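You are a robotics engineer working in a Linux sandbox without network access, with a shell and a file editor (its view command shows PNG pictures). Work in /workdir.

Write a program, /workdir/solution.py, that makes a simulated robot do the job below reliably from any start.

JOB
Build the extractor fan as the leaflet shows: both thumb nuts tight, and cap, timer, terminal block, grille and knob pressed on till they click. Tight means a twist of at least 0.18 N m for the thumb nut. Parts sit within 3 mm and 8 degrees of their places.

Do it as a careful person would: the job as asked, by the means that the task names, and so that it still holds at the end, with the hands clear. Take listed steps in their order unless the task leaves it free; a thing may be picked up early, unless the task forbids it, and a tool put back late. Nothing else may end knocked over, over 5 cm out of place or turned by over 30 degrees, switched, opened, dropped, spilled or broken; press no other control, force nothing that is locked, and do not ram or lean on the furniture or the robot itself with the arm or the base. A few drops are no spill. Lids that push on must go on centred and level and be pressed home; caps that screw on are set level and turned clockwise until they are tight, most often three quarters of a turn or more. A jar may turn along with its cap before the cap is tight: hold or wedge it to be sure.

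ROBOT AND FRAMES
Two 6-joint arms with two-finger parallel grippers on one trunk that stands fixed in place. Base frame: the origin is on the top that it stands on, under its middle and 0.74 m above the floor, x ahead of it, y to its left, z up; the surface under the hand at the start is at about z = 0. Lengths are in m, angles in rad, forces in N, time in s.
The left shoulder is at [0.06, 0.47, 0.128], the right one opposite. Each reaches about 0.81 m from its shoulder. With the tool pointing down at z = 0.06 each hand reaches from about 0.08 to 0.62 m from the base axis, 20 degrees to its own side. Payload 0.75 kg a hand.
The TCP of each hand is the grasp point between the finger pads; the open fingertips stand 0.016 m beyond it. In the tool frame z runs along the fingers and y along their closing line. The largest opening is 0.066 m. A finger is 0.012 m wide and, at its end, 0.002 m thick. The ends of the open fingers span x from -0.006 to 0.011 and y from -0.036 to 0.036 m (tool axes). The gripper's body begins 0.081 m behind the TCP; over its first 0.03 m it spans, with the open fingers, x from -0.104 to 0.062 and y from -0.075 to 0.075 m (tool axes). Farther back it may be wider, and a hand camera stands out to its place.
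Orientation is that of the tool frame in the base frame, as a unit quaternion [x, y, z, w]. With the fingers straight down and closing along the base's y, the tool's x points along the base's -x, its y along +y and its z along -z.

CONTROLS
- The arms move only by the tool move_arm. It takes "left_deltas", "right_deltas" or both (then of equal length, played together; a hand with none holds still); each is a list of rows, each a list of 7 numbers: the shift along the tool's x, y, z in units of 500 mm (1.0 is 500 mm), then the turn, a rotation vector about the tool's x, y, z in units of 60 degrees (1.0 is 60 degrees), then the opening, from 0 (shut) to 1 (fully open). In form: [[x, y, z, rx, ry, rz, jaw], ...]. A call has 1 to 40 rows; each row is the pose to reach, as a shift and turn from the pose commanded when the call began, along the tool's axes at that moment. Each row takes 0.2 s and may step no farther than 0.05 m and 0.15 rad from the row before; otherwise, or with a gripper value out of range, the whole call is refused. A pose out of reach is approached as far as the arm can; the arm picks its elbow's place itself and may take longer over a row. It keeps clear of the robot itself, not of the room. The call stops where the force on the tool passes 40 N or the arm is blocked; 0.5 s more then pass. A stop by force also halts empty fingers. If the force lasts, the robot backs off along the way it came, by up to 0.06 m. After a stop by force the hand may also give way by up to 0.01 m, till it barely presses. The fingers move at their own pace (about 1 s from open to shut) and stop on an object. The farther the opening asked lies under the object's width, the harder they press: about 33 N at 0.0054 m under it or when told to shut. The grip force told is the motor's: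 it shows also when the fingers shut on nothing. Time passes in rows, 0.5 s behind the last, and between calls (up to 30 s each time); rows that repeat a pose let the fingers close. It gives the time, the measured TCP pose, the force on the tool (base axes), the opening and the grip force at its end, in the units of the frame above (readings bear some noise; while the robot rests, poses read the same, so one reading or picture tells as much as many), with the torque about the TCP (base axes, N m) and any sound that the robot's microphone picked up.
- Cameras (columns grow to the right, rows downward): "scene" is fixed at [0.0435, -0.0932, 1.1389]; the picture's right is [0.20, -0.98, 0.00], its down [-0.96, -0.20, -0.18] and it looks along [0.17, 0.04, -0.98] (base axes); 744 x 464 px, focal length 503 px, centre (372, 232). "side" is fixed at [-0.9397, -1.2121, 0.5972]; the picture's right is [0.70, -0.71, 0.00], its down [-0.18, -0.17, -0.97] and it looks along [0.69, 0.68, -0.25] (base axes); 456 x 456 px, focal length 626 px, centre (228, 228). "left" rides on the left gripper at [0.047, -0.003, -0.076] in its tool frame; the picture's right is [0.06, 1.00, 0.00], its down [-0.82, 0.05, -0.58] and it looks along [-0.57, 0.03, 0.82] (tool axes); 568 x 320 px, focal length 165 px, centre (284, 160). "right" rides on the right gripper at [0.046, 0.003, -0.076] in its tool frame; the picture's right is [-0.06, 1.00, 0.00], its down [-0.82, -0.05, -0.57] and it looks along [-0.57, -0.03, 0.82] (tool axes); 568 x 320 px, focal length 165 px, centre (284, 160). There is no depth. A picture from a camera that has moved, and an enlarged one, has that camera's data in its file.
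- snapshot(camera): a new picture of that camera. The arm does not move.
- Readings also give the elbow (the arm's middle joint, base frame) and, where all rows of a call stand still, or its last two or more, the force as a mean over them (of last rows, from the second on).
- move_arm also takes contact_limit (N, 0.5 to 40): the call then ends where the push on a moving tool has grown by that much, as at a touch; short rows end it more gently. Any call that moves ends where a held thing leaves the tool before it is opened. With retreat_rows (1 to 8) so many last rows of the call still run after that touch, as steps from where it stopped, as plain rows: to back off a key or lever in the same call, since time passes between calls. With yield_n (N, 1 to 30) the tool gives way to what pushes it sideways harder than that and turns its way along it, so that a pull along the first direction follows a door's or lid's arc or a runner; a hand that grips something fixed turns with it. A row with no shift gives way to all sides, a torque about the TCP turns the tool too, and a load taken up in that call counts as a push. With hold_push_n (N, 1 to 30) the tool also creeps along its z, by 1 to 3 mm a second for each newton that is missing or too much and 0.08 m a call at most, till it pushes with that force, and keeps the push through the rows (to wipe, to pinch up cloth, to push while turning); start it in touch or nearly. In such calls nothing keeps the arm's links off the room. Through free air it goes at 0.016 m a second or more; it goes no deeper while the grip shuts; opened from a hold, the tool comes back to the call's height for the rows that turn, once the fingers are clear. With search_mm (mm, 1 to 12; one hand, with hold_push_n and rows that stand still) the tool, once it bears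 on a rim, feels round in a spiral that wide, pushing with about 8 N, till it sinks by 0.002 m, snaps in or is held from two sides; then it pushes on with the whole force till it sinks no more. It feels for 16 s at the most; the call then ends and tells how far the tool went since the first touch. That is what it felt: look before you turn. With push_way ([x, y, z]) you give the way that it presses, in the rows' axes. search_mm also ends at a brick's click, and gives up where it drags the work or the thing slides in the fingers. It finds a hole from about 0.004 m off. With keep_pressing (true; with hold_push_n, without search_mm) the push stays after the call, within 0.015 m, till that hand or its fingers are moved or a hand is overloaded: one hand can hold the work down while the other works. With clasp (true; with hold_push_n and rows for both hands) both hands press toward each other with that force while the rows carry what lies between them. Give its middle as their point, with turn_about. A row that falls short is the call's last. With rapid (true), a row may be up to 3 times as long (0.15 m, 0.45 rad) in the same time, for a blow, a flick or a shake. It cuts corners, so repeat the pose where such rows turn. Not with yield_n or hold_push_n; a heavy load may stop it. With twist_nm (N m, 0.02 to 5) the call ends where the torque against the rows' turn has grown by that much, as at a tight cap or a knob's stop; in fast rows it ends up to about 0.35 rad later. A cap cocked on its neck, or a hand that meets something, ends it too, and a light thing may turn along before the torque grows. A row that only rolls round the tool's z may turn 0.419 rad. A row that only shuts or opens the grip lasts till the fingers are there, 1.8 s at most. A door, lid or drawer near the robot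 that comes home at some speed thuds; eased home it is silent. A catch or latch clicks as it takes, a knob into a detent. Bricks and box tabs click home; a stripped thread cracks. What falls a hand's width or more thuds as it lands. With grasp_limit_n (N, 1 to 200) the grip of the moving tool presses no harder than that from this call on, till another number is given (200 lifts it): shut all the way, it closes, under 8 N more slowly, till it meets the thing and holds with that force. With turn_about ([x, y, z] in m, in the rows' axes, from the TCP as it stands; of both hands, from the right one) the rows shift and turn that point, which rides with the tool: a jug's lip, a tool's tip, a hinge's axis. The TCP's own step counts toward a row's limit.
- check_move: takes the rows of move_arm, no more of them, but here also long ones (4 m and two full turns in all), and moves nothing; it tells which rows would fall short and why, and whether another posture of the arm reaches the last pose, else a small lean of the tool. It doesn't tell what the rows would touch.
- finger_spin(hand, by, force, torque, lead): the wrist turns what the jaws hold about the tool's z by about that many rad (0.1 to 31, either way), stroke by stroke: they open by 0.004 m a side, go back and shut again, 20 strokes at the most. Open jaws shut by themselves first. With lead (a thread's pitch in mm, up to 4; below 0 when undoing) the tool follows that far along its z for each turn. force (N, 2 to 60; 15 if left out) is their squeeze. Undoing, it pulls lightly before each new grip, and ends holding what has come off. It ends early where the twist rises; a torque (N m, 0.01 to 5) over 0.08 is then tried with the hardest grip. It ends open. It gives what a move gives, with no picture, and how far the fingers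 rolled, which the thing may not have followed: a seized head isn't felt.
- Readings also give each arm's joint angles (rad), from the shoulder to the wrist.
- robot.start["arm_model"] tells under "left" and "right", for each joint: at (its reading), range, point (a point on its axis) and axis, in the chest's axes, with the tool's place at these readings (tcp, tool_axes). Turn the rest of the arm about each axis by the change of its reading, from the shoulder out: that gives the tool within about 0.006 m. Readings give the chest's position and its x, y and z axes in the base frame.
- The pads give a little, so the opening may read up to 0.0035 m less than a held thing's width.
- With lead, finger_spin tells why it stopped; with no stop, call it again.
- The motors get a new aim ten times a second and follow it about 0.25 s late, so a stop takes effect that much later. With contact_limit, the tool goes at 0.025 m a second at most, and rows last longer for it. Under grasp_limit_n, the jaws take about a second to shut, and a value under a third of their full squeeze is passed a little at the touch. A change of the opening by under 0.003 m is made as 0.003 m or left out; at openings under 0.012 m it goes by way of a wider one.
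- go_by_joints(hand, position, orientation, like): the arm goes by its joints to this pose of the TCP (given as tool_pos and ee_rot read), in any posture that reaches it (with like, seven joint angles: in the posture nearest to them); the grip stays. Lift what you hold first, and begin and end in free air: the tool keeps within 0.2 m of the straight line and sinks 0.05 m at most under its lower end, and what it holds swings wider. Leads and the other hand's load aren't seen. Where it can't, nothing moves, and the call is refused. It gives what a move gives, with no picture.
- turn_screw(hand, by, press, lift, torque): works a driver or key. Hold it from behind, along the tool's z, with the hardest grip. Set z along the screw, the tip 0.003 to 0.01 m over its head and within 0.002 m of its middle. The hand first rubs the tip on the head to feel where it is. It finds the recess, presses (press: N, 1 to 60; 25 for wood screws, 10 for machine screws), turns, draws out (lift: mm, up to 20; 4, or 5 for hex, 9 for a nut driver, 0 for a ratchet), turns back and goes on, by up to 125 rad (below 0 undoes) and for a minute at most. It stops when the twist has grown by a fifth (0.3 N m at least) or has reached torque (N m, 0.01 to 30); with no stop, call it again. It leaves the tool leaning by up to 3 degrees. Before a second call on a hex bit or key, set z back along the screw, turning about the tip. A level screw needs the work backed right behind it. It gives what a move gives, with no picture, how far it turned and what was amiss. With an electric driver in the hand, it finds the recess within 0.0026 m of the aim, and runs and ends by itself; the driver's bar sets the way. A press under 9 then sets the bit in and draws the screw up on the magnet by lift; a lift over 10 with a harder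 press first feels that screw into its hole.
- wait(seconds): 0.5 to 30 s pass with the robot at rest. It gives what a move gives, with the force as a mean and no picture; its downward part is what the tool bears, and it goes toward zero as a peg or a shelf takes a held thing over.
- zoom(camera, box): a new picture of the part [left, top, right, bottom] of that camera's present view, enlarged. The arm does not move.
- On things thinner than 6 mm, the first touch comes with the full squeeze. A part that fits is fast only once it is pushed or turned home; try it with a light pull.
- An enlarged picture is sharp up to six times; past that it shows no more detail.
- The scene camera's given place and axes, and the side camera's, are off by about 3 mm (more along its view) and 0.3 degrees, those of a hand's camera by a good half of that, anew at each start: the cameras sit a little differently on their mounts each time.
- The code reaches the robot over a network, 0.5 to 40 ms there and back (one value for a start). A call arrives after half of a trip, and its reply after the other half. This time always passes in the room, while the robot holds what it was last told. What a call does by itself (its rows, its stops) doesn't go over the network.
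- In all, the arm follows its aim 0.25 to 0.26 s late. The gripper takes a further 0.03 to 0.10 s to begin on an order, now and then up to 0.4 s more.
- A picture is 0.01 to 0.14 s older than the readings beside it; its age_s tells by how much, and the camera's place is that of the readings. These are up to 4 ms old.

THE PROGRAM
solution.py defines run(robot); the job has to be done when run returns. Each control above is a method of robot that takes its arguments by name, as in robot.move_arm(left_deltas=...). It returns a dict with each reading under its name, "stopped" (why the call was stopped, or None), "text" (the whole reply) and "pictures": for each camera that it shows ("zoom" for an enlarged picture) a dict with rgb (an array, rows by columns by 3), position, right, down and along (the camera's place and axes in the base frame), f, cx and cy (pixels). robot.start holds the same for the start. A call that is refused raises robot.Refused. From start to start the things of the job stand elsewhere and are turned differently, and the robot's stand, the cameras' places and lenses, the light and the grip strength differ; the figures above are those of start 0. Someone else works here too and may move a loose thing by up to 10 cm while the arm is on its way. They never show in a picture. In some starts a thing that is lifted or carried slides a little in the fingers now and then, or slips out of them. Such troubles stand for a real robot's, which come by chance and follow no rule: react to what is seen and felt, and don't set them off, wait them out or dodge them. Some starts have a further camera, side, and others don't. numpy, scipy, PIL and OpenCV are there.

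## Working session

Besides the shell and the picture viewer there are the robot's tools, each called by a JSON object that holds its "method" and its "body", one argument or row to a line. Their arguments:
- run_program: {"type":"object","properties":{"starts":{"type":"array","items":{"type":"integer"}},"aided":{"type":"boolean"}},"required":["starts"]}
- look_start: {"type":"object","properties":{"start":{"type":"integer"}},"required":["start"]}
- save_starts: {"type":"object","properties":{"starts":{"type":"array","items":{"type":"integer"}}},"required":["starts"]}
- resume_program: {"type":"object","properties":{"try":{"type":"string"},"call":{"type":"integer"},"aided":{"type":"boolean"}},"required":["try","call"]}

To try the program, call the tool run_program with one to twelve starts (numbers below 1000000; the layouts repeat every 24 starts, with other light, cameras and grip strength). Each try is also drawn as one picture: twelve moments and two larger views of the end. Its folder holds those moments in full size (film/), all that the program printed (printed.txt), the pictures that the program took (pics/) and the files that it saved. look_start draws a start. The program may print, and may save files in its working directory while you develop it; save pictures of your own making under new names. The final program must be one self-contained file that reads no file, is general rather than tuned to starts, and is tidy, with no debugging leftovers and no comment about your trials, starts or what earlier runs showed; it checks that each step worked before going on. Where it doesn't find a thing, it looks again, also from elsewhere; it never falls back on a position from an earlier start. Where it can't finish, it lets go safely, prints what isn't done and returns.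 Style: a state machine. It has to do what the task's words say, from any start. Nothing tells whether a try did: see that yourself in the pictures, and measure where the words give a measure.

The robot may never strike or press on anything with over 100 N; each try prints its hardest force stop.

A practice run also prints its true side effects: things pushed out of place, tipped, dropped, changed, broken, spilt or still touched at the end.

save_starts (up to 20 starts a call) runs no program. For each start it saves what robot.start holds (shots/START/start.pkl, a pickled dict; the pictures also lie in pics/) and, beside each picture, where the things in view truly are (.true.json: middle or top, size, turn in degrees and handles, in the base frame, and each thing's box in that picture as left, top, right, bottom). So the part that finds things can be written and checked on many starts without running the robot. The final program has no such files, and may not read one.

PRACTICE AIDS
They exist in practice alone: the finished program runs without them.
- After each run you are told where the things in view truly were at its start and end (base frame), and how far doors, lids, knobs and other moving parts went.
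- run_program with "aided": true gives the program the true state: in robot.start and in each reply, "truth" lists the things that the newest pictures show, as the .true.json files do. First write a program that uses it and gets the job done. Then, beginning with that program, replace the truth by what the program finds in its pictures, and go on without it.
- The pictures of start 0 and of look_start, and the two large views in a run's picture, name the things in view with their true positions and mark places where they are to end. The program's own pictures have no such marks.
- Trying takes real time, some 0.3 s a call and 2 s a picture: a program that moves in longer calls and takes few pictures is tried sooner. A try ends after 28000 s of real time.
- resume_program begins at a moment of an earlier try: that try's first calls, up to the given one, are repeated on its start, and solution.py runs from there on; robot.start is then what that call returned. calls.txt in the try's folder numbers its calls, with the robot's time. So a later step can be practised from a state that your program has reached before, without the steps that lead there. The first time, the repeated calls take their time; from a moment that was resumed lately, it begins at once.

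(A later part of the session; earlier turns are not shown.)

```bash
cd /workdir; wc -l src/*.py; cat src/g_job.py
```

```text
   83 src/a_math.py
  354 src/b_vision.py
   99 src/c_shapes.py
  348 src/d_arm.py
  235 src/e_parts.py
  393 src/f_bench.py
  483 src/g_job.py
 1995 total


# ---------------------------------------------------------------- the job

PARKED = {'left': tool_pose([.36, .52, .2]), 'right': tool_pose([.36, -.47, .2])}
# Where the hands' cameras look for a part that the scene camera does not show.
LOOKOUTS = {'left': ((.3, .3), (.15, .25), (.35, .45), (.22, .08)), 'right': ((.28, -.15), (.12, -.15), (.25, 0))}
# Where a part is tried against its seat, in mm from where the seat is seen.
PROBES = ((0, 0), (0, 0), (0, .8), (0, 0), (.8, 0), (-.8, 0), (0, -.8), (0, 0))
TIGHT = .26                 # N m: the twist that a nut is given, well over the least that will do
SOFT_SQUEEZE = 9            # N
PATIENCE = 70               # states spent on one part before the job is given up


class Job(Bench):
    """The state machine: each state is a method that returns the next state.

    To begin:     survey > learn_left > survey > place_plate > done > survey > learn_right
    Each part:    survey (> sweep) > inspect (> find_top) > plan > pick > mount > check > done
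    A detour:     pick > relay > inspect
    From check:   press > check, or steady > tighten > check, or plan to take the part anew
    On Trouble:   recover > survey, and give_up once PATIENCE is spent
    To end:       done > finish"""

    def __init__(self, robot):
        super().__init__(robot)
        self.todo, self.calibrated = list(self.parts), []
        self.arm = self.eye = self.left                     # the arm at work, and the one whose camera guides it
        self.grip = self.opening = self.spot = None         # how the part is taken, and where it is set down
        self.taken_from = self.held_at = self.held_width = None
        self.steps = self.presses = self.strokes = 0        # what has been spent on the present part

    @property
    def part(self):
        return self.todo[0]

    def other(self, arm):
        return self.right if arm is self.left else self.left

    def run(self, state):
        while state:
            self.steps += 1
            try:
                state = state() if self.steps <= PATIENCE else self.give_up()
            except (Trouble, self.robot.Refused) as trouble:
                print(f'{self.part.name if self.todo else "parking"}: {trouble}')
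                state = self.recover if self.todo else self.finish

    # -- handling

    def load_of(self, arm):
        return self.part.corners(pose=self.part.local) if self.todo and self.part.host is arm else NO_LOAD

    def overhead(self, arm, pose):
        """The pose at cruising height, if the arm reaches that or a place near it."""
        aloft = arm.drawn_in(self.cruising(pose, self.load_of(arm)), .01)
        return pose if aloft is None else aloft

    def fly(self, arm, pose):
        """Go up, across and down."""
        aloft = self.overhead(arm, arm.pose)
        if arm.astray:
            arm.travel(aloft, pace=.015)
            arm.regain_aim()
        way = [aloft, self.overhead(arm, pose), pose]
        arm.travel(*[b for a, b in zip([arm.pose] + way, way) if np.abs(a - b).max() > .002] or [pose])

    def park(self, *arms):
        for arm in arms:
            if np.abs(arm.pose - PARKED[arm.side]).max() > .05:
                self.fly(arm, PARKED[arm.side])

    def engage(self, arm):
        """Put this arm to work, and the other out of its way."""
        self.arm = self.eye = arm
        self.park(self.other(arm))
        return arm

    def take_up(self, arm, part, tool, opening):
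        """Come down over a part, look once more, grip it and lift it a little."""
        grip, above = inv(part.pose) @ tool, max(.04, part.size[2] - part.pinch[2] + .01)
        arm.jaw = opening
        self.fly(arm, raised(tool, above))
        self.measure(arm, part, ON_TABLE)
        if norm((part.pose @ grip - tool)[:3, 3]) > .004:
            arm.travel(raised(part.pose @ grip, above))
        arm.settle(raised(part.pose @ grip, .007), .002)
        arm.settle(part.pose @ grip, MM)
        arm.grip(0, SOFT_SQUEEZE if part.soft else 200)
        width = part.width_along(grip[:3, 1])
        if not max(width - (.02 if part.soft else .005), .001) < arm.opening < width + .0035:
            raise Trouble('the fingers did not close on it')
        self.taken_from, self.held_at, self.held_width = part.pose, apply(grip, PADS), arm.opening
        part.put(part.pose, arm)
        arm.travel(raised(arm.pose, .028), pace=.01)
        self.check_load(arm, part)

    def check_load(self, arm, part):
        self.measure_load(arm, part)
        if norm(apply(part.local, self.held_at) - PADS) > .008:
            raise Trouble('it has slid in the fingers')

    def carry_over(self, arm, part, pose):
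        """Bring the held part high over this pose, and see how it has come through."""
        self.fly(arm, self.cruising(pose @ inv(part.local), self.load_of(arm)))
        self.check_load(arm, part)

    def released(self, arm, part):
        """The opening that lets a part go."""
        return FULL_OPENING if part.soft else min(arm.opening + .01, FULL_OPENING)

    def let_go(self, arm, part):
        """Open the fingers and draw them up. The pad is let go above its collar, in which they would wedge."""
        held, opening = arm.opening, self.released(arm, part)
        if part.soft:
            rim = self.floor_under(part.middle + (part.width / 2 + .002) * RING, part)[:, 2].max()
            arm.rise_to(rim + TIP[2] + .0045)
        arm.relax()
        arm.grip(opening)
        if arm.opening < opening - .004:
            arm.grip(held)
            with contextlib.suppress(Trouble):      # the robot stops once, when it feels the wedged thing go
                arm.rise_to(arm.pose[2, 3] + .003)
            arm.rise_to(arm.pose[2, 3] + .006)
            arm.grip(opening)
        arm.travel(raised(arm.pose, .045), pace=.01)

    def set_down(self, arm, part, pose):
        """From above, lower the held part to this pose: by sight if it shows in the fingers, else by touch."""
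        arm.travel(raised(pose @ inv(part.local), .028))
        try:
            self.measure_load(arm, part)
        except Trouble:
            arm.lower_to_touch(.028)
        else:
            arm.settle(raised(pose @ inv(part.local), .002), .002)
            arm.push(max(part.pose[2, 3] - pose[2, 3], 0), 1.5)
        part.put(frame(pose[:3, :3], [*part.pose[:2, 3], pose[2, 3]]))
        self.let_go(arm, part)

    def put_back(self):
        """Return what is still held to where it was taken from, and open the hands."""
        arm, part = self.arm, self.part
        if part.host is arm:
            arm.take(self.robot.wait(seconds=1.))
            if arm.opening > max(.7 * self.held_width, .001):
                self.park(self.other(arm))
                self.fly(arm, raised(self.taken_from @ inv(part.local), .028))
                self.set_down(arm, part, self.taken_from)
            else:
                part.lose()
        for arm in self.arms:
            if arm.jaw == 0:
                arm.relax()
                arm.grip(self.released(arm, part))

    # -- the states: getting ready

    def survey(self):
        """With the arms out of the way, see where everything is."""
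        self.park(*self.arms)
        self.take_stock(self.scene_view())
        if self.plate.known and self.left not in self.calibrated:
            return self.learn_left
        if self.part is not self.plate and self.right not in self.calibrated:
            return self.learn_right
        if not self.part.known:
            return self.sweep
        return self.place_plate if self.part is self.plate else self.inspect

    def sweep(self):
        """Look for the part with the hands' cameras."""
        for arm in sorted(self.arms, key=lambda arm: len(arm.shunned)):
            self.engage(arm).jaw = FULL_OPENING
            for x, y in LOOKOUTS[arm.side]:
                cost, pose = self.viewpoint(arm, np.array([x, y, 0]), .17, leans=(0,))
                if cost < np.inf:
                    self.fly(arm, pose)
                    if self.find(arm.look(), self.part):
                        return self.survey if self.part is self.plate else self.inspect
        self.part.ruled_out = []
        raise Trouble('it is not in sight')

    def learn_left(self):
        """Calibrate the left arm, and with it the back plate's place and the scene camera."""
        seen_at = self.plate.pose
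        self.calibrate(self.engage(self.left), (.015, .015, 1e-5, 1e-5, 1e-5, .02))
        self.park(self.left)
        self.correct_scene(seen_at)
        self.calibrated.append(self.left)
        return self.survey

    def learn_right(self):
        """Calibrate the right arm on the back plate, whose place is known by now."""
        self.calibrate(self.engage(self.right), [1e-5] * 6)
        self.calibrated.append(self.right)
        return self.survey

    def place_plate(self):
        """Bring the back plate to where both arms reach all of it."""
        arm, plate, goal = self.engage(self.left), self.plate, self.building_site()
        grips = [hand_at(plate.pinch, yaw * DEG) for yaw in (86, 266)]
        grip = min(grips, key=lambda g: max(abs(arm.joints_for(pose @ g)[5]) for pose in (plate.pose, goal)))
        self.take_up(arm, plate, plate.pose @ grip, .018)
        grip, start = inv(plate.local), upright(self.taken_from[:3, 3], yaw_of(plate.pose))
        over = upright(goal[:3, 3], yaw_of(start))
        swing = (arm.joints_for(goal @ grip) - arm.joints_for(over @ grip))[5]
        swing += wrapped(yaw_of(goal) - yaw_of(over) - swing)
        way = [*np.linspace(start, over, 6), *(over @ upright((0, 0, 0), a) for a in np.linspace(0, swing, 19)[1:])]
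        swept = np.vstack([apply(pose, plate.footprint(.003)) for pose in way])
        height = next((h for h in (.028, .05, .07) if self.crowding(swept + (h - .01) * UP, plate) < np.inf), .11)
        arm.travel(*[raised(pose, height) @ grip for pose in (start, over)], pace=.02)
        arm.travel(*[raised(pose, height) @ grip for pose in way[11::6]])
        self.set_down(arm, plate, goal)
        self.measure(arm, plate, ON_TABLE)
        return self.done

    # -- the states: fetching a part

    def inspect(self):
        """Take a close look at the part; where it could lie in two ways, look from a second side."""
        part, distance = self.part, .06 + self.part.size[0] / 2
        cost, pose, arm = easiest_first([(cost + 10 * (arm.sign * part.middle[1] > .1), pose, arm) for arm in self.arms
                                         for cost, pose in [self.viewpoint(arm, part.middle, distance)]])[0]
        if cost == np.inf:
            raise Trouble('it is out of reach')
        self.engage(arm).jaw = FULL_OPENING
        self.fly(arm, pose)
        if part.fast or self.strokes:
            return self.check
        part.put(part.pose)
        views = [arm.look(part.corners(.025))]
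        fits, guesses = self.identify(views, part)
        if len(fits) > 1 and fits[1][0] > fits[0][0] - .15:
            yaws = bearing(pose[:3, 1]) + np.array([-30, 0, 30, 150, 180, 210]) * DEG
            self.fly(arm, self.viewpoint(arm, part.middle, distance, yaws, (25, 45))[1])
            fits, _ = self.identify(views + [arm.look(part.corners(.025))], part, guesses)
        if not fits or fits[0][0] < SEEN:
            part.ruled_out = [*part.ruled_out[-5:], part.pose[:3, 3]]
            part.lose()
            raise Trouble('it is not where it was seen')
        part.put(fits[0][1])
        if part.on_seat():
            return self.check
        return self.find_top if part.sides == 2 else self.plan

    def find_top(self):
        """Tell a block's top from its foot; if it lies, by the end that is the easier to see."""
        arm, part = self.arm, self.part
        flip = frame(np.diag([1, -1, -1]), part.size * UP)
        if not stands(part):
            ends, before_top = [], np.outer(part.size[2] + np.arange(.003, .02, .003), UP)
            for pose in (part.pose, part.pose @ flip):
                cost, tool = self.viewpoint(arm, part.middle, .07, [bearing(-pose[:3, 2])], (20, 35))
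                ends.append((cost + min(self.crowding(apply(pose, before_top), part), 10), tool, pose))
            _, tool, pose = easiest_first(ends)[0]
            part.put(pose)
            self.fly(arm, tool)
        if not self.top_is_marked(arm, part):
            part.put(part.pose @ flip)
        return self.plan

    def plan(self):
        """Choose the arm and the grip: straight to the seat if that can be, else by way of a free spot."""
        part = self.part
        way = stands(part) and self.way_to_seat(part, self.arms)
        if way:
            self.arm, self.grip, self.opening, self.spot = *way, None
            return self.pick
        as_it_is = [np.eye(3) if stands(part) else part.pose[:3, :3]]
        tipping = [] if stands(part) else [(tipped_faces(part), TIPPING_LEANS)]
        choices = tipping + [(as_it_is, (0,)), (as_it_is, (25, -25, 40, 52))]
        for (faces, leans), arm in itertools.product(choices, self.arms):
            attitudes = [turn_z(yaw * DEG) @ face for yaw in range(0, 360, 30) for face in faces]
            way = self.way_to_spot(arm, part, attitudes, leans)
            if way:
                self.arm, self.grip, self.opening, self.spot = way
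                return self.pick
        raise Trouble('there is no way to take it')

    def pick(self):
        """Take the part as planned."""
        self.take_up(self.engage(self.arm), self.part, self.part.pose @ self.grip, self.opening)
        return self.mount if self.spot is None else self.relay

    def relay(self):
        """Set the part down where it can be taken better."""
        self.carry_over(self.arm, self.part, self.spot)
        self.set_down(self.arm, self.part, self.spot)
        return self.inspect

    # -- the states: fitting a part

    def choose_seat(self):
        grip = raised(inv(self.part.local), .003)
        cost, seat = self.easiest_seat(self.arm, self.part, grip, self.released(self.arm, self.part), .02)
        if cost == np.inf:
            raise Trouble('it sits badly in the fingers')
        return seat

    def mount(self):
        """Bring the part over its seat and feel it in. The hood hides its seat from the hand that holds it."""
        arm, part = self.arm, self.part
        eye = self.eye = self.other(arm) if part is self.hood else arm
        if eye is not arm:
            eye.jaw = FULL_OPENING
            self.fly(eye, hand_at(self.plate.middle, eye.sign * np.pi / 2, 45 * DEG) @ frame(None, (-.03, 0, -.17)))
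            self.measure(eye, self.plate, ON_TABLE)
        self.carry_over(arm, part, part.on.pose @ self.choose_seat())
        self.measure(eye, self.plate, ON_TABLE)
        seat, arm.sounds = self.choose_seat(), ''
        for probe in PROBES:
            arm.travel(raised(part.on.pose @ seat @ inv(part.local), part.entry + .016), pace=.015)
            if eye is arm:
                self.measure(arm, self.plate, ON_TABLE)
                self.check_load(arm, part)
            else:
                self.measure(eye, part, ASKEW)
            if self.feel_in(arm, part, part.on.pose @ seat, probe):
                break
        else:
            raise Trouble('it does not go in')
        try:
            arm.push_to_click(24 * part.clicks)
        finally:
            part.put(part.on.pose @ seat if part.soft else part.pose, part.on)
            part.fast = part.clicks and 'snap' in arm.sounds
        self.let_go(arm, part)
        return self.check

    def feel_in(self, arm, part, goal, probe):
        """Lower the held part gently toward its seat at goal; tells whether it has gone in."""
        tool = moved(goal, np.r_[probe, 0, 0, 0, 0] * MM) @ inv(part.local)
        arm.settle(raised(tool, part.entry + .0025))
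        arm.push(max((arm.pose - tool)[2, 3] - part.entry + .0035, 0), 2)
        height = (part.pose - goal)[2, 3]
        if height > part.entry - .0022:
            return False
        if part.soft:
            return True
        arm.push(max(height - part.short, 0), 2)
        *aside, height = (part.pose - goal)[:3, 3]
        return part.clicks or norm(aside) < .004 and height < max(.6 * part.entry, part.short + .002)

    def check(self):
        """See how the part sits, and what it still needs."""
        part = self.part
        if part is self.hood:
            part.put(part.pose)
        else:
            self.measure(self.eye, self.plate, ON_TABLE)
        self.measure_seated(self.eye, part)
        home = part.on_seat() and abs((part.local[:3, 3] - part.seat)[2]) < .0025
        if not (home and part.fast):
            if part in self.nuts and (self.strokes or part.on_seat()):
                return self.steady
            if (part.clicks or part.soft and not home) and part.on_seat() and self.presses < 2:
                return self.press
        if home or part.fast:
            part.put(part.on.pose @ upright([*part.local[:2, 3], part.seat[2]], yaw_of(part.local)), part.on)
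            return self.done
        part.put(part.pose)
        self.presses = 0
        return self.plan

    def press(self):
        """Press the part home with the shut fingertips."""
        part = self.part
        poses = [tool_pose(apply(part.pose, part.size * UP), yaw * DEG, lean * DEG) @ frame(None, -TIP)
                 for yaw in range(0, 360, 30) for lean in (0, 15)]
        _, pose, arm = easiest_first([(self.cost(arm, raised(pose, .004), 0.), pose, arm)
                                      for pose in poses for arm in self.arms])[0]
        self.engage(arm)
        self.presses += 1
        arm.jaw, arm.sounds = 0, ''
        self.fly(arm, raised(pose, .02))
        arm.settle(raised(pose, .003), MM)
        arm.push(.003 + max((part.local[:3, 3] - part.seat)[2], 0), 2)
        part.fast |= part.clicks and arm.push_to_click(28)
        arm.relax()
        arm.jaw = min(part.width + .01, FULL_OPENING)
        arm.travel(raised(arm.pose, .045), pace=.01)
        return self.check

    def steady(self):
        """With the other hand, hold the fan down, so that it cannot turn along with the nut."""
        arm = next((arm for arm in (self.arm, *self.arms) if self.screwing_poses(arm)), None)
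        pose = arm and self.steadying_pose(self.other(arm))
        if pose is None:
            raise Trouble('the hands cannot both reach the fan')
        if arm is not self.arm:
            self.engage(arm)
        helper = self.other(arm)
        arm.jaw, helper.jaw = self.part.width + .01, 0
        self.fly(arm, raised(self.screwing_poses(arm)[0], .045))
        self.fly(helper, raised(pose, .02))
        helper.settle(raised(pose, .003), .003)
        helper.push(.005, 6)
        return self.tighten

    def steadying_pose(self, helper):
        """Where shut fingers can bear on the hood, clear of the hand that rolls round over the nut; or None."""
        stud, ways = self.part.middle, []
        top = list(itertools.product(np.linspace(-.085, .085, 8), np.linspace(-.065, .065, 6), [.066]))
        for spot, yaw, lean in itertools.product(apply(self.hood.pose, top), range(0, 360, 15), (20, 35, 50)):
            pose = tool_pose(spot, yaw * DEG, lean * DEG) @ frame(None, -TIP)
            if norm(spot - stud) > .1 and helper.reaches(pose):
                x, y, z = (apply(pose, hand_points(0.)) - stud).T
                gap = (np.hypot(x, y) - np.interp(z, (.04, .06, .085), (.055, .09, .125))).min()
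                if gap > .012:
                    ways.append((self.cost(helper, raised(pose, .008), 0.) - 40 * min(gap, .04), pose))
        return next((pose for cost, pose in easiest_first(ways) if cost < np.inf), None)

    def screwing_poses(self, arm):
        """The poses of the hand over the nut, first the one from which it can roll farthest clockwise."""
        point = apply(self.part.pose, self.part.pinch) + PADS[2] * UP
        poses = [tool_pose(point, yaw * DEG) for yaw in range(0, 360, 10)]
        return sorted((pose for pose in poses if arm.reaches(pose, .1) and arm.reaches(raised(pose, .045))),
                      key=lambda pose: arm.sign * arm.joints_for(pose)[5])

    def tighten(self):
        """Screw the nut down, stroke by stroke, until it takes the twist that is asked for."""
        arm, nut, idle, torques = self.arm, self.part, [], [0., 0.]
        axes = self.screwing_poses(arm)[0][:3, :3]
        for _ in range(14):
            arm.travel(frame(axes, apply(nut.pose, nut.pinch) + .045 * UP))
            self.measure(arm, self.plate, ON_TABLE)
            self.measure(arm, nut, ON_TABLE)
            if not arm.settle(frame(axes, apply(nut.pose, nut.pinch) + PADS[2] * UP)):
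                continue
            arm.grip(0)
            if abs(arm.opening - nut.width) > .004:
                raise Trouble('the fingers did not close on it')
            self.strokes += 1
            loose = (nut.local[:3, 3] - nut.seat)[2] > .0022
            while arm.sign * arm.joints[5] < 2.7 and np.mean(torques[-2:]) < TIGHT:
                step = 1.9 if loose else np.clip(3.5 * (TIGHT - max(torques[-2:])), .12, 1)
                torque = arm.twist(min(step, 2.8 - arm.sign * arm.joints[5]))
                idle += [torque] * int(loose)
                torques.append(torque - np.median(idle or [.07]))
            nut.fast = bool(np.mean(torques[-2:]) >= TIGHT)
            self.let_go(arm, nut)
            if nut.fast:
                return self.check
        raise Trouble('it does not get tight')

    # -- the states: going on, and ending

    def done(self):
        """Go on to the next part."""
        part = self.todo.pop(0)
        print(f'{part.name}: in place')
        if part in self.nuts:
            self.merge_into_hood(part)
        self.steps = self.presses = self.strokes = 0
        for arm in self.arms:
            arm.shunned, arm.barred = [], []
        return self.survey if self.todo else self.finish

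    def recover(self):
        """After a setback, begin that step anew, in another posture if there is a choice."""
        for arm in self.arms:
            if arm.astray or arm in (self.arm, self.eye):
                arm.shunned.append(arm.bound_for)
        self.part.upset = True
        self.put_back()
        return self.survey

    def give_up(self):
        """Put down what is held, clear the hands, and tell what is left."""
        for step in (self.put_back, self.finish) if self.todo else ():
            with contextlib.suppress(Trouble, self.robot.Refused):
                step()
        print('Not done:', ', '.join(part.name for part in self.todo) or 'parking the arms')

    def finish(self):
        """Take the hands clear."""
        self.park(*self.arms)


def run(robot):
    job = Job(robot)
    job.run(job.survey)
```

```bash
cd /workdir; cat src/f_bench.py; cat dev/trace.py; cat mk.sh
```

```text
# ---------------------------------------------------------------- the bench: seeing and planning

HEADROOM = .025             # a hand and its load cross the table this far above the tallest thing
ELBOW_ROOM = .008           # nearer than this, a thing counts as in the way
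ON_TABLE = (.005, .005, .002, .003, .003, .05)      # doubts about a pose: shifts and turns
IN_HAND = (.003, .003, .003, .006, .006, .03)
ASKEW = (.004, .004, .004, .05, .05, .05)
RIM = .009                  # a fallen part may lie this high, across the rim of a socket or a tray
SEEN = .4                   # the least share of its edges by which a hand's camera knows a part
ALIKE = .1                  # the least likeness of its colour
# Where the hand looks at the back plate from, to calibrate itself: yaw, lean, height, distance.
CALIBRATION_VIEWS = ((0, 10, .2, .06), (55, 0, .17, .02), (130, 0, .16, .02), (55, 25, .16, .1),
                     (0, -20, .15, -.04), (-55, 20, .16, .09), (-130, 0, .16, .02), (-15, 30, .15, .12))
TIPPING_LEANS = (-40, -35, -30, 50, 55, 60)         # leans of a grip that can tip a part by a quarter turn
STEEP = -.45                # the fingers point down at least this much
SPOTS = np.array(list(itertools.product(np.arange(.1, .47, .02), np.arange(-.3, .53, .02), [0.])))
RING = np.array([turn_z(k * np.pi / 24)[:, 0] for k in range(48)])
NO_LOAD = np.zeros((0, 3))


def bearing(vector):
    return np.arctan2(vector[1], vector[0])


def easiest_first(ways):
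    return sorted(ways, key=lambda way: way[0])


def stands(part):
    return tilt_of(part.pose) < 30 * DEG


def tipped_faces(part):
    """The attitudes into which to tip a fallen part: onto its foot or, if it is on its head, onto a side."""
    return [QUARTER_X, QUARTER_Y, QUARTER_X.T, QUARTER_Y.T] if part.pose[2, 2] < -.5 else [np.eye(3)]


def can_set_down(part, grip, opening, axes):
    """Whether a hand with this grip can rest the part in this attitude without touching the ground itself."""
    tool = part.resting(0 * UP, axes) @ grip
    return tool[2, 2] < STEEP and apply(tool, hand_points(round(opening, 3)))[:, 2].min() > .0007


class Bench:
    """The arms and the things before them."""

    def __init__(self, robot):
        self.robot = robot
        self.arms = self.left, self.right = Arm(robot, 'left'), Arm(robot, 'right')
        self.parts, self.trays, self.fixed = fan_parts(), trays(), surroundings()
        self.plate, self.hood, self.nuts = self.parts[0], self.parts[7], self.parts[8:10]
        self.scene, self.scene_fix = View(robot.start['pictures']['scene']), np.eye(4)
        self.scene.cast = cast_of([self.scene], FIELD[::4, ::4].reshape(-1, 3))

    def things(self, *skip):
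        return [p for p in self.parts + self.trays if p.known and p not in skip]

    def neighbours(self, part):
        """The shapes and poses of the parts that may hide some of this one."""
        return [(p.shape, p.pose) for p in self.things(part, *self.trays)
                if norm(p.middle - part.middle) < (norm(p.size) + norm(part.size)) / 2 + .03]

    def floor_under(self, points, *skip):
        """These points, set on what lies there: the table, a tray, or the fan."""
        flat, eye = np.reshape(points, (-1, 3)) * [1, 1, 0], 50 * UP
        for part in self.things(*skip):
            if part in (self.plate, self.hood, *self.trays) or isinstance(part.host, Part):
                local = apply(inv(part.pose), flat) * [1, 1, 0]
                over = (np.abs(local) < part.size / 2).all(1)
                height = part.pose[2, 3] + eye[2] * (1 - part.shape.cast(eye, local[over] - eye)[0])
                flat[over, 2] = np.maximum(flat[over, 2], height)
        return flat.reshape(np.shape(points))

    def floor_of(self, part):
        """The spot that a part rests on."""
        if part in self.trays or part is self.plate:
            return part.middle * [1, 1, 0]
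        heights = self.floor_under(part.middle + .008 * RING, part)[:, 2]
        return np.array([*part.middle[:2], np.median(heights)])

    def face_of(self, part):
        """The part by which this one is seen: the hood stands for the back plate that it covers."""
        return self.hood if part is self.plate and self.hood.host is part else part

    def merge_into_hood(self, nut):
        """From now on see a tight nut as a mark of the hood: it shows better than the hood's white edges."""
        add_nut(self.hood.shape, *(nut.seat - self.hood.seat) / MM)
        nut.local = None

    def put_by_face(self, part, pose):
        face = self.face_of(part)
        part.put(pose if face is part else pose @ inv(face.local), part.host)

    # -- seeing

    def scene_view(self):
        view = photograph(self.robot, 'scene', self.scene, FIELD[[0, 0, -1, -1], [0, -1, 0, -1]])
        view.pose = self.scene_fix @ view.told
        for hull in self.left.hulls() + self.right.hulls():
            view.cover(hull)
        return view

    def take_stock(self, view):
        """Check that each loose thing is still at its place, and look for those that are not."""
        loose = [self.hood, *self.trays] + sorted(self.parts[:7] + self.parts[8:], key=lambda p: -p.size[:2].prod())
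        missing = [p for p in loose if p.host is None and not (p.known and self.still_there(view, p))]
        if self.plate in missing and self.plate.known:
            missing.remove(self.plate)
            self.find(view, self.plate)
        for part in missing:
            part.local = None
        for part in self.things(*self.trays):
            view.cover(apply(part.pose, part.shape.points))
        for part in missing:
            if self.find(view, part) and part not in self.trays:
                view.cover(apply(self.face_of(part).pose, self.face_of(part).shape.points))

    def still_there(self, view, part):
        if part in self.trays:
            return True
        face = self.face_of(part)
        pose, score, _ = fit([view], face.shape, face.pose, ON_TABLE, (4, 3, 2.5), self.neighbours(face))
        return score > .42 and norm(between(face.pose, pose)[:2]) < .007

    def find(self, view, part):
        """Look for a part all over a picture; tells whether it seems to be there."""
        face, view.tint = self.face_of(part), tint_of(view)
        ground = FIELD + .002 * UP
        if part.size[0] < .1:
            ground[..., 2] = cv2.medianBlur(self.floor_under(FIELD)[..., 2].astype('f4'), 5)
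        taken = part.ruled_out + [apply(nut.on.pose, nut.seat) for nut in self.nuts if nut.fast]
        for score, pose in search(view, face, ground):
            if score > .15 and all(norm((pose[:3, 3] - spot)[:2]) > .015 for spot in taken):
                self.put_by_face(part, pose)
                part.put(part.resting(self.floor_of(part), part.pose[:3, :3]))
                return True
        return False

    def identify(self, views, part, guesses=()):
        """Fit a loose part to close views in each way that it may rest, also askew or on its seat.

        Returns the fits that differ, as (score, pose) with the best first, and all poses tried."""
        others, guesses = self.neighbours(part), list(guesses)
        for rise in (0, RIM) if part.upset else (0,):
            guesses += [pose for _, pose in recognise(views[-1], part, self.floor_of(part) + rise * UP, .012, others)]
        tries = [(pose, ON_TABLE, 0) for pose in guesses] + [(part.pose, ASKEW, .12)]
        seat = part.on.pose @ upright(part.seat + part.entry / 3 * UP)
        if norm((seat - part.pose)[:2, 3]) < .02:
            tries.append((seat, ASKEW, 0))
        results, fits = [], []
        for guess, doubt, penalty in tries:
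            pose, score, _ = fit(views, part.shape, guess, doubt, others=others)
            if colour_match(views[-1], part, pose) > ALIKE:
                results.append((score - penalty, pose))
        for score, pose in best_first(results):
            if all(np.abs(np.abs(pose[2, :3]) - np.abs(other[2, :3])).max() > .5 for _, other in fits):
                fits.append((score, pose))
        return fits, guesses

    def measure(self, arm, part, doubt, view=None):
        """Refine a part's pose with a hand's camera; what is mounted on it follows. Returns the fit's score."""
        face = self.face_of(part)
        view = view or arm.look(face.corners(.008))
        others, pose = self.neighbours(face), face.pose
        best = fit([view], face.shape, pose, doubt, others=others)
        if best[1] < .6:
            reach = .012 * view.focal / norm(view.pose[:3, 3] - face.middle)
            guess = shifted_in(view, pose, best_shift(view, face.shape, pose, reach, others)[1])
            second = fit([view], face.shape, guess, doubt, others=others, prior=pose)
            best = second if second[1] > best[1] + .05 else best
        if best[1] < SEEN:
            raise Trouble(f'the {face.name} is not where it was')
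        self.put_by_face(part, best[0])
        return best[1]

    def measure_seated(self, arm, part):
        """See how a part sits on its seat, and that it is not the empty seat that looks like it."""
        view, base = arm.look(part.corners(.008)), part.on.pose
        score = self.measure(arm, part, ASKEW, view)
        seat = base @ upright(part.seat, yaw_of(inv(base) @ part.pose))
        pose, level_score, _ = fit([view], part.shape, seat, ON_TABLE, others=self.neighbours(part))
        part.put(pose if level_score > score + .05 else part.pose, part.on)
        if showing_through(view, part.on.shape, base, (part.shape, part.pose)) > max(score, level_score, .7) - .05:
            part.lose()
            raise Trouble('its seat is empty')

    def measure_load(self, arm, part):
        """See how a part sits in the fingers: it may have slid in them, or swung about the pads."""
        view = arm.look(part.corners(.014))
        pose, pads, closing = part.pose, apply(arm.pose, PADS), arm.pose[:3, 1]
        shape = part.shape
        if part.soft:
            shape = Squashed(shape, closing @ pose[:3, :3], np.clip(arm.opening / part.width, .5, 1))
        swing = np.r_[np.cross(closing, pose[:3, 3] - pads), closing]
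        slid = np.c_[np.diag(IN_HAND), .1 * swing]
        reach = .008 * view.focal / norm(view.pose[:3, 3] - pads)
        steady, score, _ = fit([view], shape, pose, IN_HAND)
        fits = [(score, .05, steady)]
        for sinkings in ((0,), (.008, .016, .024)):
            guesses = [raised(frame(turn(closing * angle), pads) @ frame(None, -pads) @ pose, -sinking)
                       for angle in np.arange(-4, 5) * .07 for sinking in sinkings]
            for _, shift, guess in best_first([(*best_shift(view, shape, g, reach), g) for g in guesses])[:9]:
                found, score, _ = fit([view], shape, shifted_in(view, guess, shift), slid, prior=guess)
                change = between(pose, found)
                fits.append((score, -.8 * abs(change[3:] @ closing) - 5 * abs(change[2]), found))
            if max(score + odds for score, odds, _ in fits) > .55:
                break
        # A pose that hides many of the part's edges explains less of the picture.
        shown = np.array([len(Edges(view, shape, found)) + 1 for *_, found in fits])
        _, score, found = best_first([(odds + (score - SEEN) * share, score, found)
                                      for (score, odds, found), share in zip(fits, np.minimum(shown / shown[0], 1))])[0]
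        if score < SEEN:
            raise Trouble('it is not in the fingers as it was')
        part.put(found, arm)

    def calibrate(self, arm, doubt):
        """Look at the back plate from all round, to learn where the hand truly is and how its camera sees colours."""
        plate, rough, sightings, views = self.plate, self.plate.pose, [], []
        ahead, arm.flaws = bearing(rough[:3, 3] - arm.shoulder), 0 * arm.flaws
        for yaw, lean, height, back in CALIBRATION_VIEWS:
            yaw = ahead + yaw * DEG
            point = rough[:3, 3] + height * UP - back * turn_z(yaw)[:, 0]
            poses = [tool_pose(point - pull * turn_z(ahead)[:, 0], yaw, lean * DEG) for pull in np.arange(0, .2, .02)]
            arm.travel(next((pose for pose in poses if arm.reaches(raised(pose, .02), .05)), poses[-1]))
            view, pose = arm.look(plate.corners(.01)), plate.pose
            if len(sightings) < 3:
                guesses = [moved(pose, np.array([0, 0, rise, 0, 0, spin]))
                           for rise in (-.012, 0, .012) for spin in np.arange(-2, 3) * .05]
                _, shift, pose = max(((*best_shift(view, plate.shape, guess, 30 if sightings else 50), guess)
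                                      for guess in guesses), key=lambda result: result[0])
                pose = shifted_in(view, pose, shift)
            pose, score, covariance = fit([view], plate.shape, pose, [.02] * 3 + [.1] * 3, (8, 6, 4, 2.5, 2.5))
            if score > .42:
                weight = inv(np.linalg.cholesky(covariance + np.diag(np.repeat([.0003, .0025], 3) ** 2)))
                sightings.append((view.joints, inv(view.pose) @ pose, weight))
                views.append(view)
                pose, misfits = arm.calibrate(sightings, rough, doubt)
                plate.put(pose)
        while len(sightings) >= 5 and misfits.max() > 4:
            del sightings[misfits.argmax()]
            pose, misfits = arm.calibrate(sightings, rough, doubt)
            plate.put(pose)
        if len(sightings) < 5:
            raise Trouble(f'the {arm.side} hand could not calibrate itself on the back plate')
        arm.wide.cast = cast_of(views, apply(plate.pose, (norm(plate.size[:2]) / 2 + .012) * RING))

    def correct_scene(self, seen_at):
        """Set the scene camera right by the back plate, which it saw at seen_at and whose true pose is known now."""
        view, plate = self.scene_view(), self.plate
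        pose, score, _ = fit([view], plate.shape, seen_at, (.02, .02, .015, .001, .001, .02), (6, 4, 3, 2.5, 2.5))
        if score < .3 or norm(view.project(pose[:3, 3]) - view.project(seen_at[:3, 3])) > 4:
            raise Trouble('it has been moved')
        self.scene_fix = plate.pose @ inv(pose) @ self.scene_fix
        for part in self.things(plate):
            part.local = None

    def top_is_marked(self, arm, part):
        """Whether the block's face at its top bears the screws or dots of its true top."""
        view = arm.look(part.corners(.008))
        self.measure(arm, part, ON_TABLE, view)
        long_side = np.eye(3)[part.size[:2].argmax()]
        marks = apply(part.pose, part.size * UP + np.outer(part.marks, long_side))
        gap = part.pose[:3, :3] @ (part.size * long_side) / 7
        before, at, after = (tone(view.sample(view.project(marks + k * gap), 1.))[:, 1:] for k in (-1, 0, 1))
        contrast = np.minimum(norm(at - before, axis=1), norm(at - after, axis=1)) - norm(after - before, axis=1)
        return contrast.max() > .18

    # -- planning

    def crowding(self, points, *skip):
        """How close these points come to things; infinite where they touch."""
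< truncated lines 274-294 >
...nge(-5, 6) * .01, [0])
        for offset in sorted(offsets, key=norm):
            pose = upright(wanted + offset, np.pi)
            studs = [self.cruising(hand_at(apply(pose, nut.seat))) for nut in self.nuts]
            if (all(self.left.reaches(raised(stud, .01), .1) for stud in studs)
                    and self.crowding(apply(pose, plate.footprint(.01) + .009 * UP), plate) == 0):
                return pose
        raise Trouble('there is no room for it')

    def viewpoint(self, arm, point, distance, yaws=np.arange(0, 360, 30) * DEG, leans=(0, 25, 45, -20)):
        """The cost and the pose of the easiest view of a point."""
        poses = [hand_at(point, yaw, lean * DEG) @ frame(None, (-.015, 0, -distance))
                 for yaw in yaws for lean in leans]
        return easiest_first([(self.cost(arm, pose, FULL_OPENING), pose) for pose in poses])[0]

    def grips(self, arm, part, leans):
        """The ways to take a part: (cost, tool pose in the part's frame, opening), the easiest first."""
        pose, ways = part.pose, []
        point = apply(pose, part.pinch)
        if not stands(part):
            point = apply(pose, min(part.pinch[2], part.size[2] / 2 + .002) * UP)
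            point[2] = max(point[2], self.floor_of(part)[2] + .0115)
        if part.sides:
            flat = [k for k in range(1 if part.sides == 1 else 3) if abs(pose[2, k]) < .5]
            yaws = [bearing(pose[:3, k]) + side * np.pi / 2 for k in flat for side in (1, -1)]
        elif stands(part):
            yaws = np.arange(0, 360, 15) * DEG
        else:
            yaws = [bearing(side * pose[:3, 2]) for side in (1, -1)]
        for yaw, lean in itertools.product(yaws, leans):
            tool = hand_at(point, yaw, lean * DEG)
            width = part.width_along(tool[:3, 1] @ pose[:3, :3])
            if arm.drawn_in(self.cruising(tool, apply(inv(tool), part.corners())), .15) is None:
                continue
            for gap, rise, penalty in ((.006, 0, 0), (.003, 0, 3), (.004, .004, 6)):
                opening = min(width + 2 * gap, FULL_OPENING)
                cost = self.cost(arm, raised(tool, rise), opening) + penalty
                if cost < np.inf:
                    ways.append((cost, inv(pose) @ raised(tool, rise), opening))
                    break
        return easiest_first(ways)

    def easiest_seat(self, arm, part, grip, opening, margin=.15):
        """The cost and the pose, on the part that takes it, of the easiest way round to mount a part."""
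        step, load = 360 // part.sides if part.sides else 15, part.corners(pose=inv(grip))
        seats, base = [upright(part.seat, yaw * DEG) for yaw in range(0, 360, step)], raised(part.on.pose, part.short)
        return easiest_first([(self.cost(arm, base @ seat @ grip, opening, part, load=load, margin=margin), seat)
                              for seat in seats])[0]

    def way_to_seat(self, part, arms):
        """The easiest way to take a standing part straight to its seat: (arm, grip, opening) or None."""
        lean_sets = [[0]] if part.short else [[0], [20, -20, 25, -25, 30, -30]]
        for leans, arm in itertools.product(lean_sets, arms):
            ways, seat_costs = [], {}
            for cost, grip, opening in self.grips(arm, part, leans):
                kind = grip.tobytes() if part.sides else round(grip[2, 0], 2)
                if kind not in seat_costs:
                    seat_costs[kind] = self.easiest_seat(arm, part, grip, opening)[0]
                ways.append((cost + seat_costs[kind], grip, opening))
            if ways and easiest_first(ways)[0][0] < np.inf:
                return arm, *easiest_first(ways)[0][1:]
        return None

    def leads_on(self, part, pose):
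        """Whether the left hand could mount the part from this pose, or at least tip it."""
        before = part.pose
        part.put(pose)
        if stands(part):
            good = self.way_to_seat(part, [self.left]) is not None
        else:
            good = any(cost < 9 and can_set_down(part, grip, opening, face)
                       for cost, grip, opening in self.grips(self.left, part, TIPPING_LEANS)
                       for face in tipped_faces(part))
        part.put(before)
        return good

    def free_spots(self, part):
        """Places on the table or a tray, handy for the left arm, with room for a part."""
        radius = norm(np.sort(part.size)[1:]) / 2 if part.sides or not stands(part) else part.size[0] / 2
        around = np.vstack([RING * r for r in np.arange(radius + .02, 0, -.008)]) + .009 * UP
        span = norm((SPOTS - self.left.shoulder)[:, :2], axis=1)
        floors = self.floor_under(SPOTS[(span > .27) & (span < .53), None] + (radius + .012) * RING[::6], part)
        level = floors[(np.ptp(floors[..., 2], axis=1) < MM) & (floors[:, 0, 2] < .005)].mean(1)
        return [spot for spot in level if self.crowding(around + spot, part) < 1]

    def way_to_spot(self, arm, part, attitudes, leans):
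        """The easiest way to set a part down in one of these attitudes, so that it can go on from there.

        Returns (arm, grip, opening, pose) or None."""
        grips = [(cost, grip, opening, [axes for axes in attitudes if can_set_down(part, grip, opening, axes)])
                 for cost, grip, opening in self.grips(arm, part, leans)]
        grips, ways = [way for way in grips if way[3]][:4], []
        for spot, (cost, grip, opening, turns) in itertools.product(self.free_spots(part) if grips else [], grips):
            effort = cost + 2 * norm(spot - part.middle)
            poses = (part.resting(spot, axes) for axes in turns)
            ways += [(effort + arm.strain(pose @ grip), grip, opening, pose) for pose in poses]
        ways = [(least + self.cost(arm, pose @ grip, opening, part) - arm.strain(pose @ grip), grip, opening, pose)
                for least, grip, opening, pose in easiest_first(ways)[:1200] if least < np.inf]
        return next(((arm, grip, opening, pose) for cost, grip, opening, pose in easiest_first(ways)[:60]
                     if cost < np.inf and self.leads_on(part, pose)), None)


# ---- tracing, checkpoints
import traceback, io
RESUME=None
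MAXCALLS,MAXTIME,T0=1700,4200,time.time()
class Proxy:
    def __init__(self,robot,n=0): self._r=robot; self.n=n; self.start=robot.start; self.Refused=robot.Refused; self.last=robot.start
    def __getattr__(self,k):
        f=getattr(self._r,k)
        def g(**kw):
            self.n+=1
            if self.n>MAXCALLS or time.time()-T0>MAXTIME: print('CAPPED'); raise SystemExit
            r=f(**kw)
            if k not in('snapshot','zoom'):
                self.last=r
                extra=[l for l in r['text'].split('\n') if l and not l.startswith(('left_','right_','t:','chest','stops so far','left joints allow','right joints allow'))]
                if extra: print('    !',self.n,extra)
            return r
        return g
def wrap(cls,name):
    def deco(h):
        f=getattr(cls,name); setattr(cls,name,lambda *a,**k:h(f,*a,**k))
    return deco
_fit=fit; LAST=[]
def fit(views,shape,pose,*a,**k):
    r=_fit(views,shape,pose,*a,**k); LAST.append((views[0],r[0],r[1])); return r
def pack(view):
    d={k:v for k,v in view.__dict__.items() if k!='blurs'}; d['pose']=d['pose'].copy(); d['clear']=cv2.imencode('.png',d['clear'])[1] if d['clear'].ndim==2 and d['clear'].shape[1]>1 else d['clear']; d['rgb']=None if d['rgb'] is None else cv2.imencode('.jpg',d['rgb'],[1,97])[1]; return d
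def unpack(d):
    v=unview(dict(d)); v.rgb=cv2.imdecode(d['rgb'],1); v.clear=cv2.imdecode(d['clear'],0); return v
def world(J): return [(p.name,p.pose.copy() if p.known else None,'arm' if isinstance(p.host,Arm) else p.host and p.host.name) for p in J.parts+J.trays]
@wrap(Bench,'measure')
def _(f,J,arm,part,doubt,view=None):
    p0=part; part=J.face_of(part); before=part.pose.copy(); LAST.clear()
    try: f(J,arm,p0,doubt,view)
    finally:
        print('    see',len(LOG),part.name,' '.join('%.2f'%l[2] for l in LAST),mm(between(before,part.pose)))
        LOG.append(dict(tag=part.name,view=pack(LAST[0][0]),M=part.pose.copy(),before=before,world=world(J),doubt=doubt,i=J.parts.index(part)))
@wrap(Bench,'measure_load')
def _(f,J,arm,part):
    before=part.pose.copy(); LAST.clear()
    try: f(J,arm,part)
    finally:
        c=between(before,part.pose); T=arm.pose[:3,:3].T; pads=apply(arm.pose,PADS)
        print('    load',len(LOG),part.name,'%.2f (%.2f)'%(LAST[-1][2],max(l[2] for l in LAST[:-1])),mm(np.r_[T@(apply(part.pose@inv(before),pads)-pads),T@c[3:]]))
        LOG.append(dict(tag=part.name,view=pack(LAST[0][0]),M=part.pose.copy(),before=before,world=world(J),load=arm.pose,i=J.parts.index(part)))
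@wrap(Bench,'identify')
def _(f,J,views,part,guesses=()):
    before=part.pose.copy(); w=world(J); r=f(J,views,part,guesses); fits=r[0]
    print('    rec',len(LOG),part.name,len(views),[('%.2f'%s,'c%.2f'%colour_match(views[-1],part,p),p[2,:3].round(1).tolist()) for s,p in fits],mm(apply(fits[0][1],part.size*UP/2)-part.middle) if fits else '')
    LOG.append(dict(tag=part.name,view=pack(views[-1]),M=fits[0][1] if fits else before,before=before,world=w,rec=J.floor_of(part),i=J.parts.index(part)))
    return r
@wrap(Bench,'find')
def _(f,J,view,part):
    r=f(J,view,part)
    if hasattr(view,'tool'):
        print('    find',len(LOG),part.name,r and mm(part.middle)); LOG.append(dict(tag='stock',view=pack(view),world=world(J)))
    return r
MOVES=[]
@wrap(Arm,'send')
def _(f,A,aims,**k):
    d=dict(side=A.side,n=A.robot.n,aim0=A.aim.copy(),q0=A.joints.copy(),aims=np.array(aims),by=sys._getframe(2).f_code.co_name,up=sys._getframe(3).f_code.co_name,held=JOB.todo and JOB.part.host is A and JOB.part.name)
    try: f(A,aims,**k)
    finally: d.update(q1=A.joints.copy(),F=A.reply[A.side+'_contact_force'],T=A.reply[A.side+'_torque']); MOVES.append(d)
@wrap(Arm,'creep')
def _(f,A,pose,*a):
    f(A,pose,*a); MOVES[-1].update(goal=A.joints_for(pose),err=between(pose,A.pose)); CREEPS.append('%.1f'%(norm(between(pose,A.pose)[:2])/MM))
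CREEPS=[]
@wrap(Bench,'take_stock')
def _(f,J,view):
    w=world(J); d=pack(view); f(J,view); w2=world(J)
    print('    stock',len(LOG),[(n,None if b is None else mm(b[:2,3]).round().tolist()) for (n,a,_),(_,b,_) in zip(w,w2) if b is None or a is not None and np.abs(a-b).max()>1e-6]); LOG.append(dict(tag='stock',view=d,world=w2,was=w))
@wrap(Arm,'calibrate')
def _(f,A,s,*a):
    r=f(A,s,*a); LOG.append(dict(tag='cal',view=pack(LAST[-1][0]),M=LAST[-1][1],score=LAST[-1][2],sight=s[-1],side=A.side))
    if len(s)>=7: print('    cal',r[1].round(1),mm(between(a[0],r[0])))
    return r
def rel(A):
    p=JOB.part
    if p.host is A and p.on and JOB.spot is None: return mm(np.r_[(p.pose[:3,3]-apply(p.on.pose,p.seat))])
    return ''
@wrap(Arm,'settle')
def _(f,A,pose,*a):
    CREEPS.clear(); r=f(A,pose,*a); print('    settle',' '.join(CREEPS),mm(between(pose,A.pose))); return r
@wrap(Arm,'push')
def _(f,A,d,F):
    p=A.pose; f(A,d,F); print('    push %.1f %g'%(d/MM,F),mm(between(p,A.pose)),rel(A),A.reply[A.side+'_contact_force'])
@wrap(Arm,'twist')
def _(f,A,a):
    r=f(A,a); OUT.write(' %.2f'%r); return r
@wrap(Arm,'regain_aim')
def _(f,A):
    f(A); print('    regain',((A.joints-A.aim-A.sag(A.joints))*1e3).round(1))
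@wrap(Arm,'grip')
def _(f,A,o,*a):
    f(A,o,*a)
    if o==0: print('    grip',A.opening,A.reply[A.side+'_finger_force'])
def snapshot(J):
    idx=lambda x:None if x is None else x.side if isinstance(x,Arm) else J.parts.index(x)
    return dict(arms=[{k:getattr(a,k) for k in('flaws','jaw','aim','heading','astray','mount','reply','told','joints','opening','sounds','shunned','barred')}|{'reply':{k:v for k,v in a.reply.items() if k not in('pictures','truth')},'wide':pack(a.wide)|{'rgb':None}} for a in J.arms],
      parts=[(idx(p.host),p.local,p.ruled_out,p.fast,p.upset) for p in J.parts+J.trays],todo=[idx(p) for p in J.todo],cal=[a.side for a in J.calibrated],arm=J.arm.side,eye=J.eye.side,scene=pack(J.scene)|{'rgb':None},
      rest={k:v for k,v in J.__dict__.items() if isinstance(v,(int,float,bool,str,np.ndarray,type(None)))})
def restore(J,S):
    get=lambda x:None if x is None else getattr(J,x) if isinstance(x,str) else J.parts[x]
    for a,d in zip(J.arms,S['arms']): a.__dict__.update(d); a.wide=unview(d['wide'])
    for p,(h,l,r,*x) in zip(J.parts+J.trays,S['parts']): p.host,p.local,p.ruled_out,p.fast,p.upset=get(h),l,r,bool(x and x[0]),bool(x[1:] and x[1])
    J.todo=[get(i) for i in S['todo']]; J.calibrated=[get(s) for s in S['cal']]; J.arm=get(S['arm']); J.eye=get(S.get('eye',S['arm'])); J.scene=unview(S['scene']); J.__dict__.update(S['rest'])
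    for n in J.nuts:
        if n not in J.todo: J.merge_into_hood(n)
    if J.held_width is None: J.held_width=J.arm.opening
STATES=[]
def _state(name):
    @wrap(Job,name)
    def _(f,J):
        print('[%d] %s %s t=%d'%(J.robot.n,name,J.todo[0].name if J.todo else '',J.robot.last.get('t',0))); STATES.append((J.robot.n,name,pickle.dumps(snapshot(J))))
        return f(J)
for _n in 'survey learn_left learn_right place_plate inspect find_top plan pick relay mount steady tighten press check recover finish sweep give_up'.split():
    if hasattr(Job,_n): _state(_n)
def run(robot):
    global JOB
    try:
        if RESUME:
            n,name,S,start=pickle.loads(RESUME); px=Proxy(robot,n); px.start=start; JOB=Job(px); restore(JOB,pickle.loads(S)); JOB.run(getattr(JOB,name))
        else:
            JOB=Job(Proxy(robot)); JOB.run(JOB.survey)
    except SystemExit: pass
    except Exception: traceback.print_exc(file=sys.stdout)
    finally:
        save(); pickle.dump(MOVES,open('moves.pkl','wb')); st=dict(JOB.robot.start); st['pictures']={k:{**v,'rgb':v['rgb']*0} for k,v in st['pictures'].items()}; pickle.dump((STATES,st),open('states.pkl','wb'))
        import builtins; open('trace.txt','w').write(OUT.getvalue()); builtins.print('\n'.join(l for l in OUT.getvalue().split('\n') if not l.startswith((' ','[')) and 'in place' not in l)[-700:],'left:',[p.name for p in JOB.todo])
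import sys
OUT=io.StringIO()
_print=print
def print(*a,**k): _print(*a,file=OUT)
traceback.print_exc=lambda file=None:OUT.write(traceback.format_exc()+'CRASH\n')
#!/bin/bash
# mk.sh [run call]: a traced program, optionally resuming at a state of an earlier run
cd /workdir; cat src/[a-z]_*.py dev/dbg.py > dev/core.py; cat dev/core.py dev/trace.py > solution.py
if [ -n "$1" ]; then python - "$@" <<'P'
import sys,pickle,glob,zlib,base64
d=sorted(glob.glob(f'runs/{sys.argv[1]}*'))[0]; S,st=pickle.load(open(d+'/states.pkl','rb'))
c=[s for s in S if s[0]==int(sys.argv[2]) and (len(sys.argv)<4 or s[1]==sys.argv[3])][0]
open('solution.py','a').write('import zlib,base64\nRESUME=zlib.decompress(base64.b64decode(%r))\n'%base64.b64encode(zlib.compress(pickle.dumps((*c,st)))))
print(d,c[:2])
P
fi
[ -f dev/extra.py ] && cat dev/extra.py >> solution.py
python -c "import solution"
```

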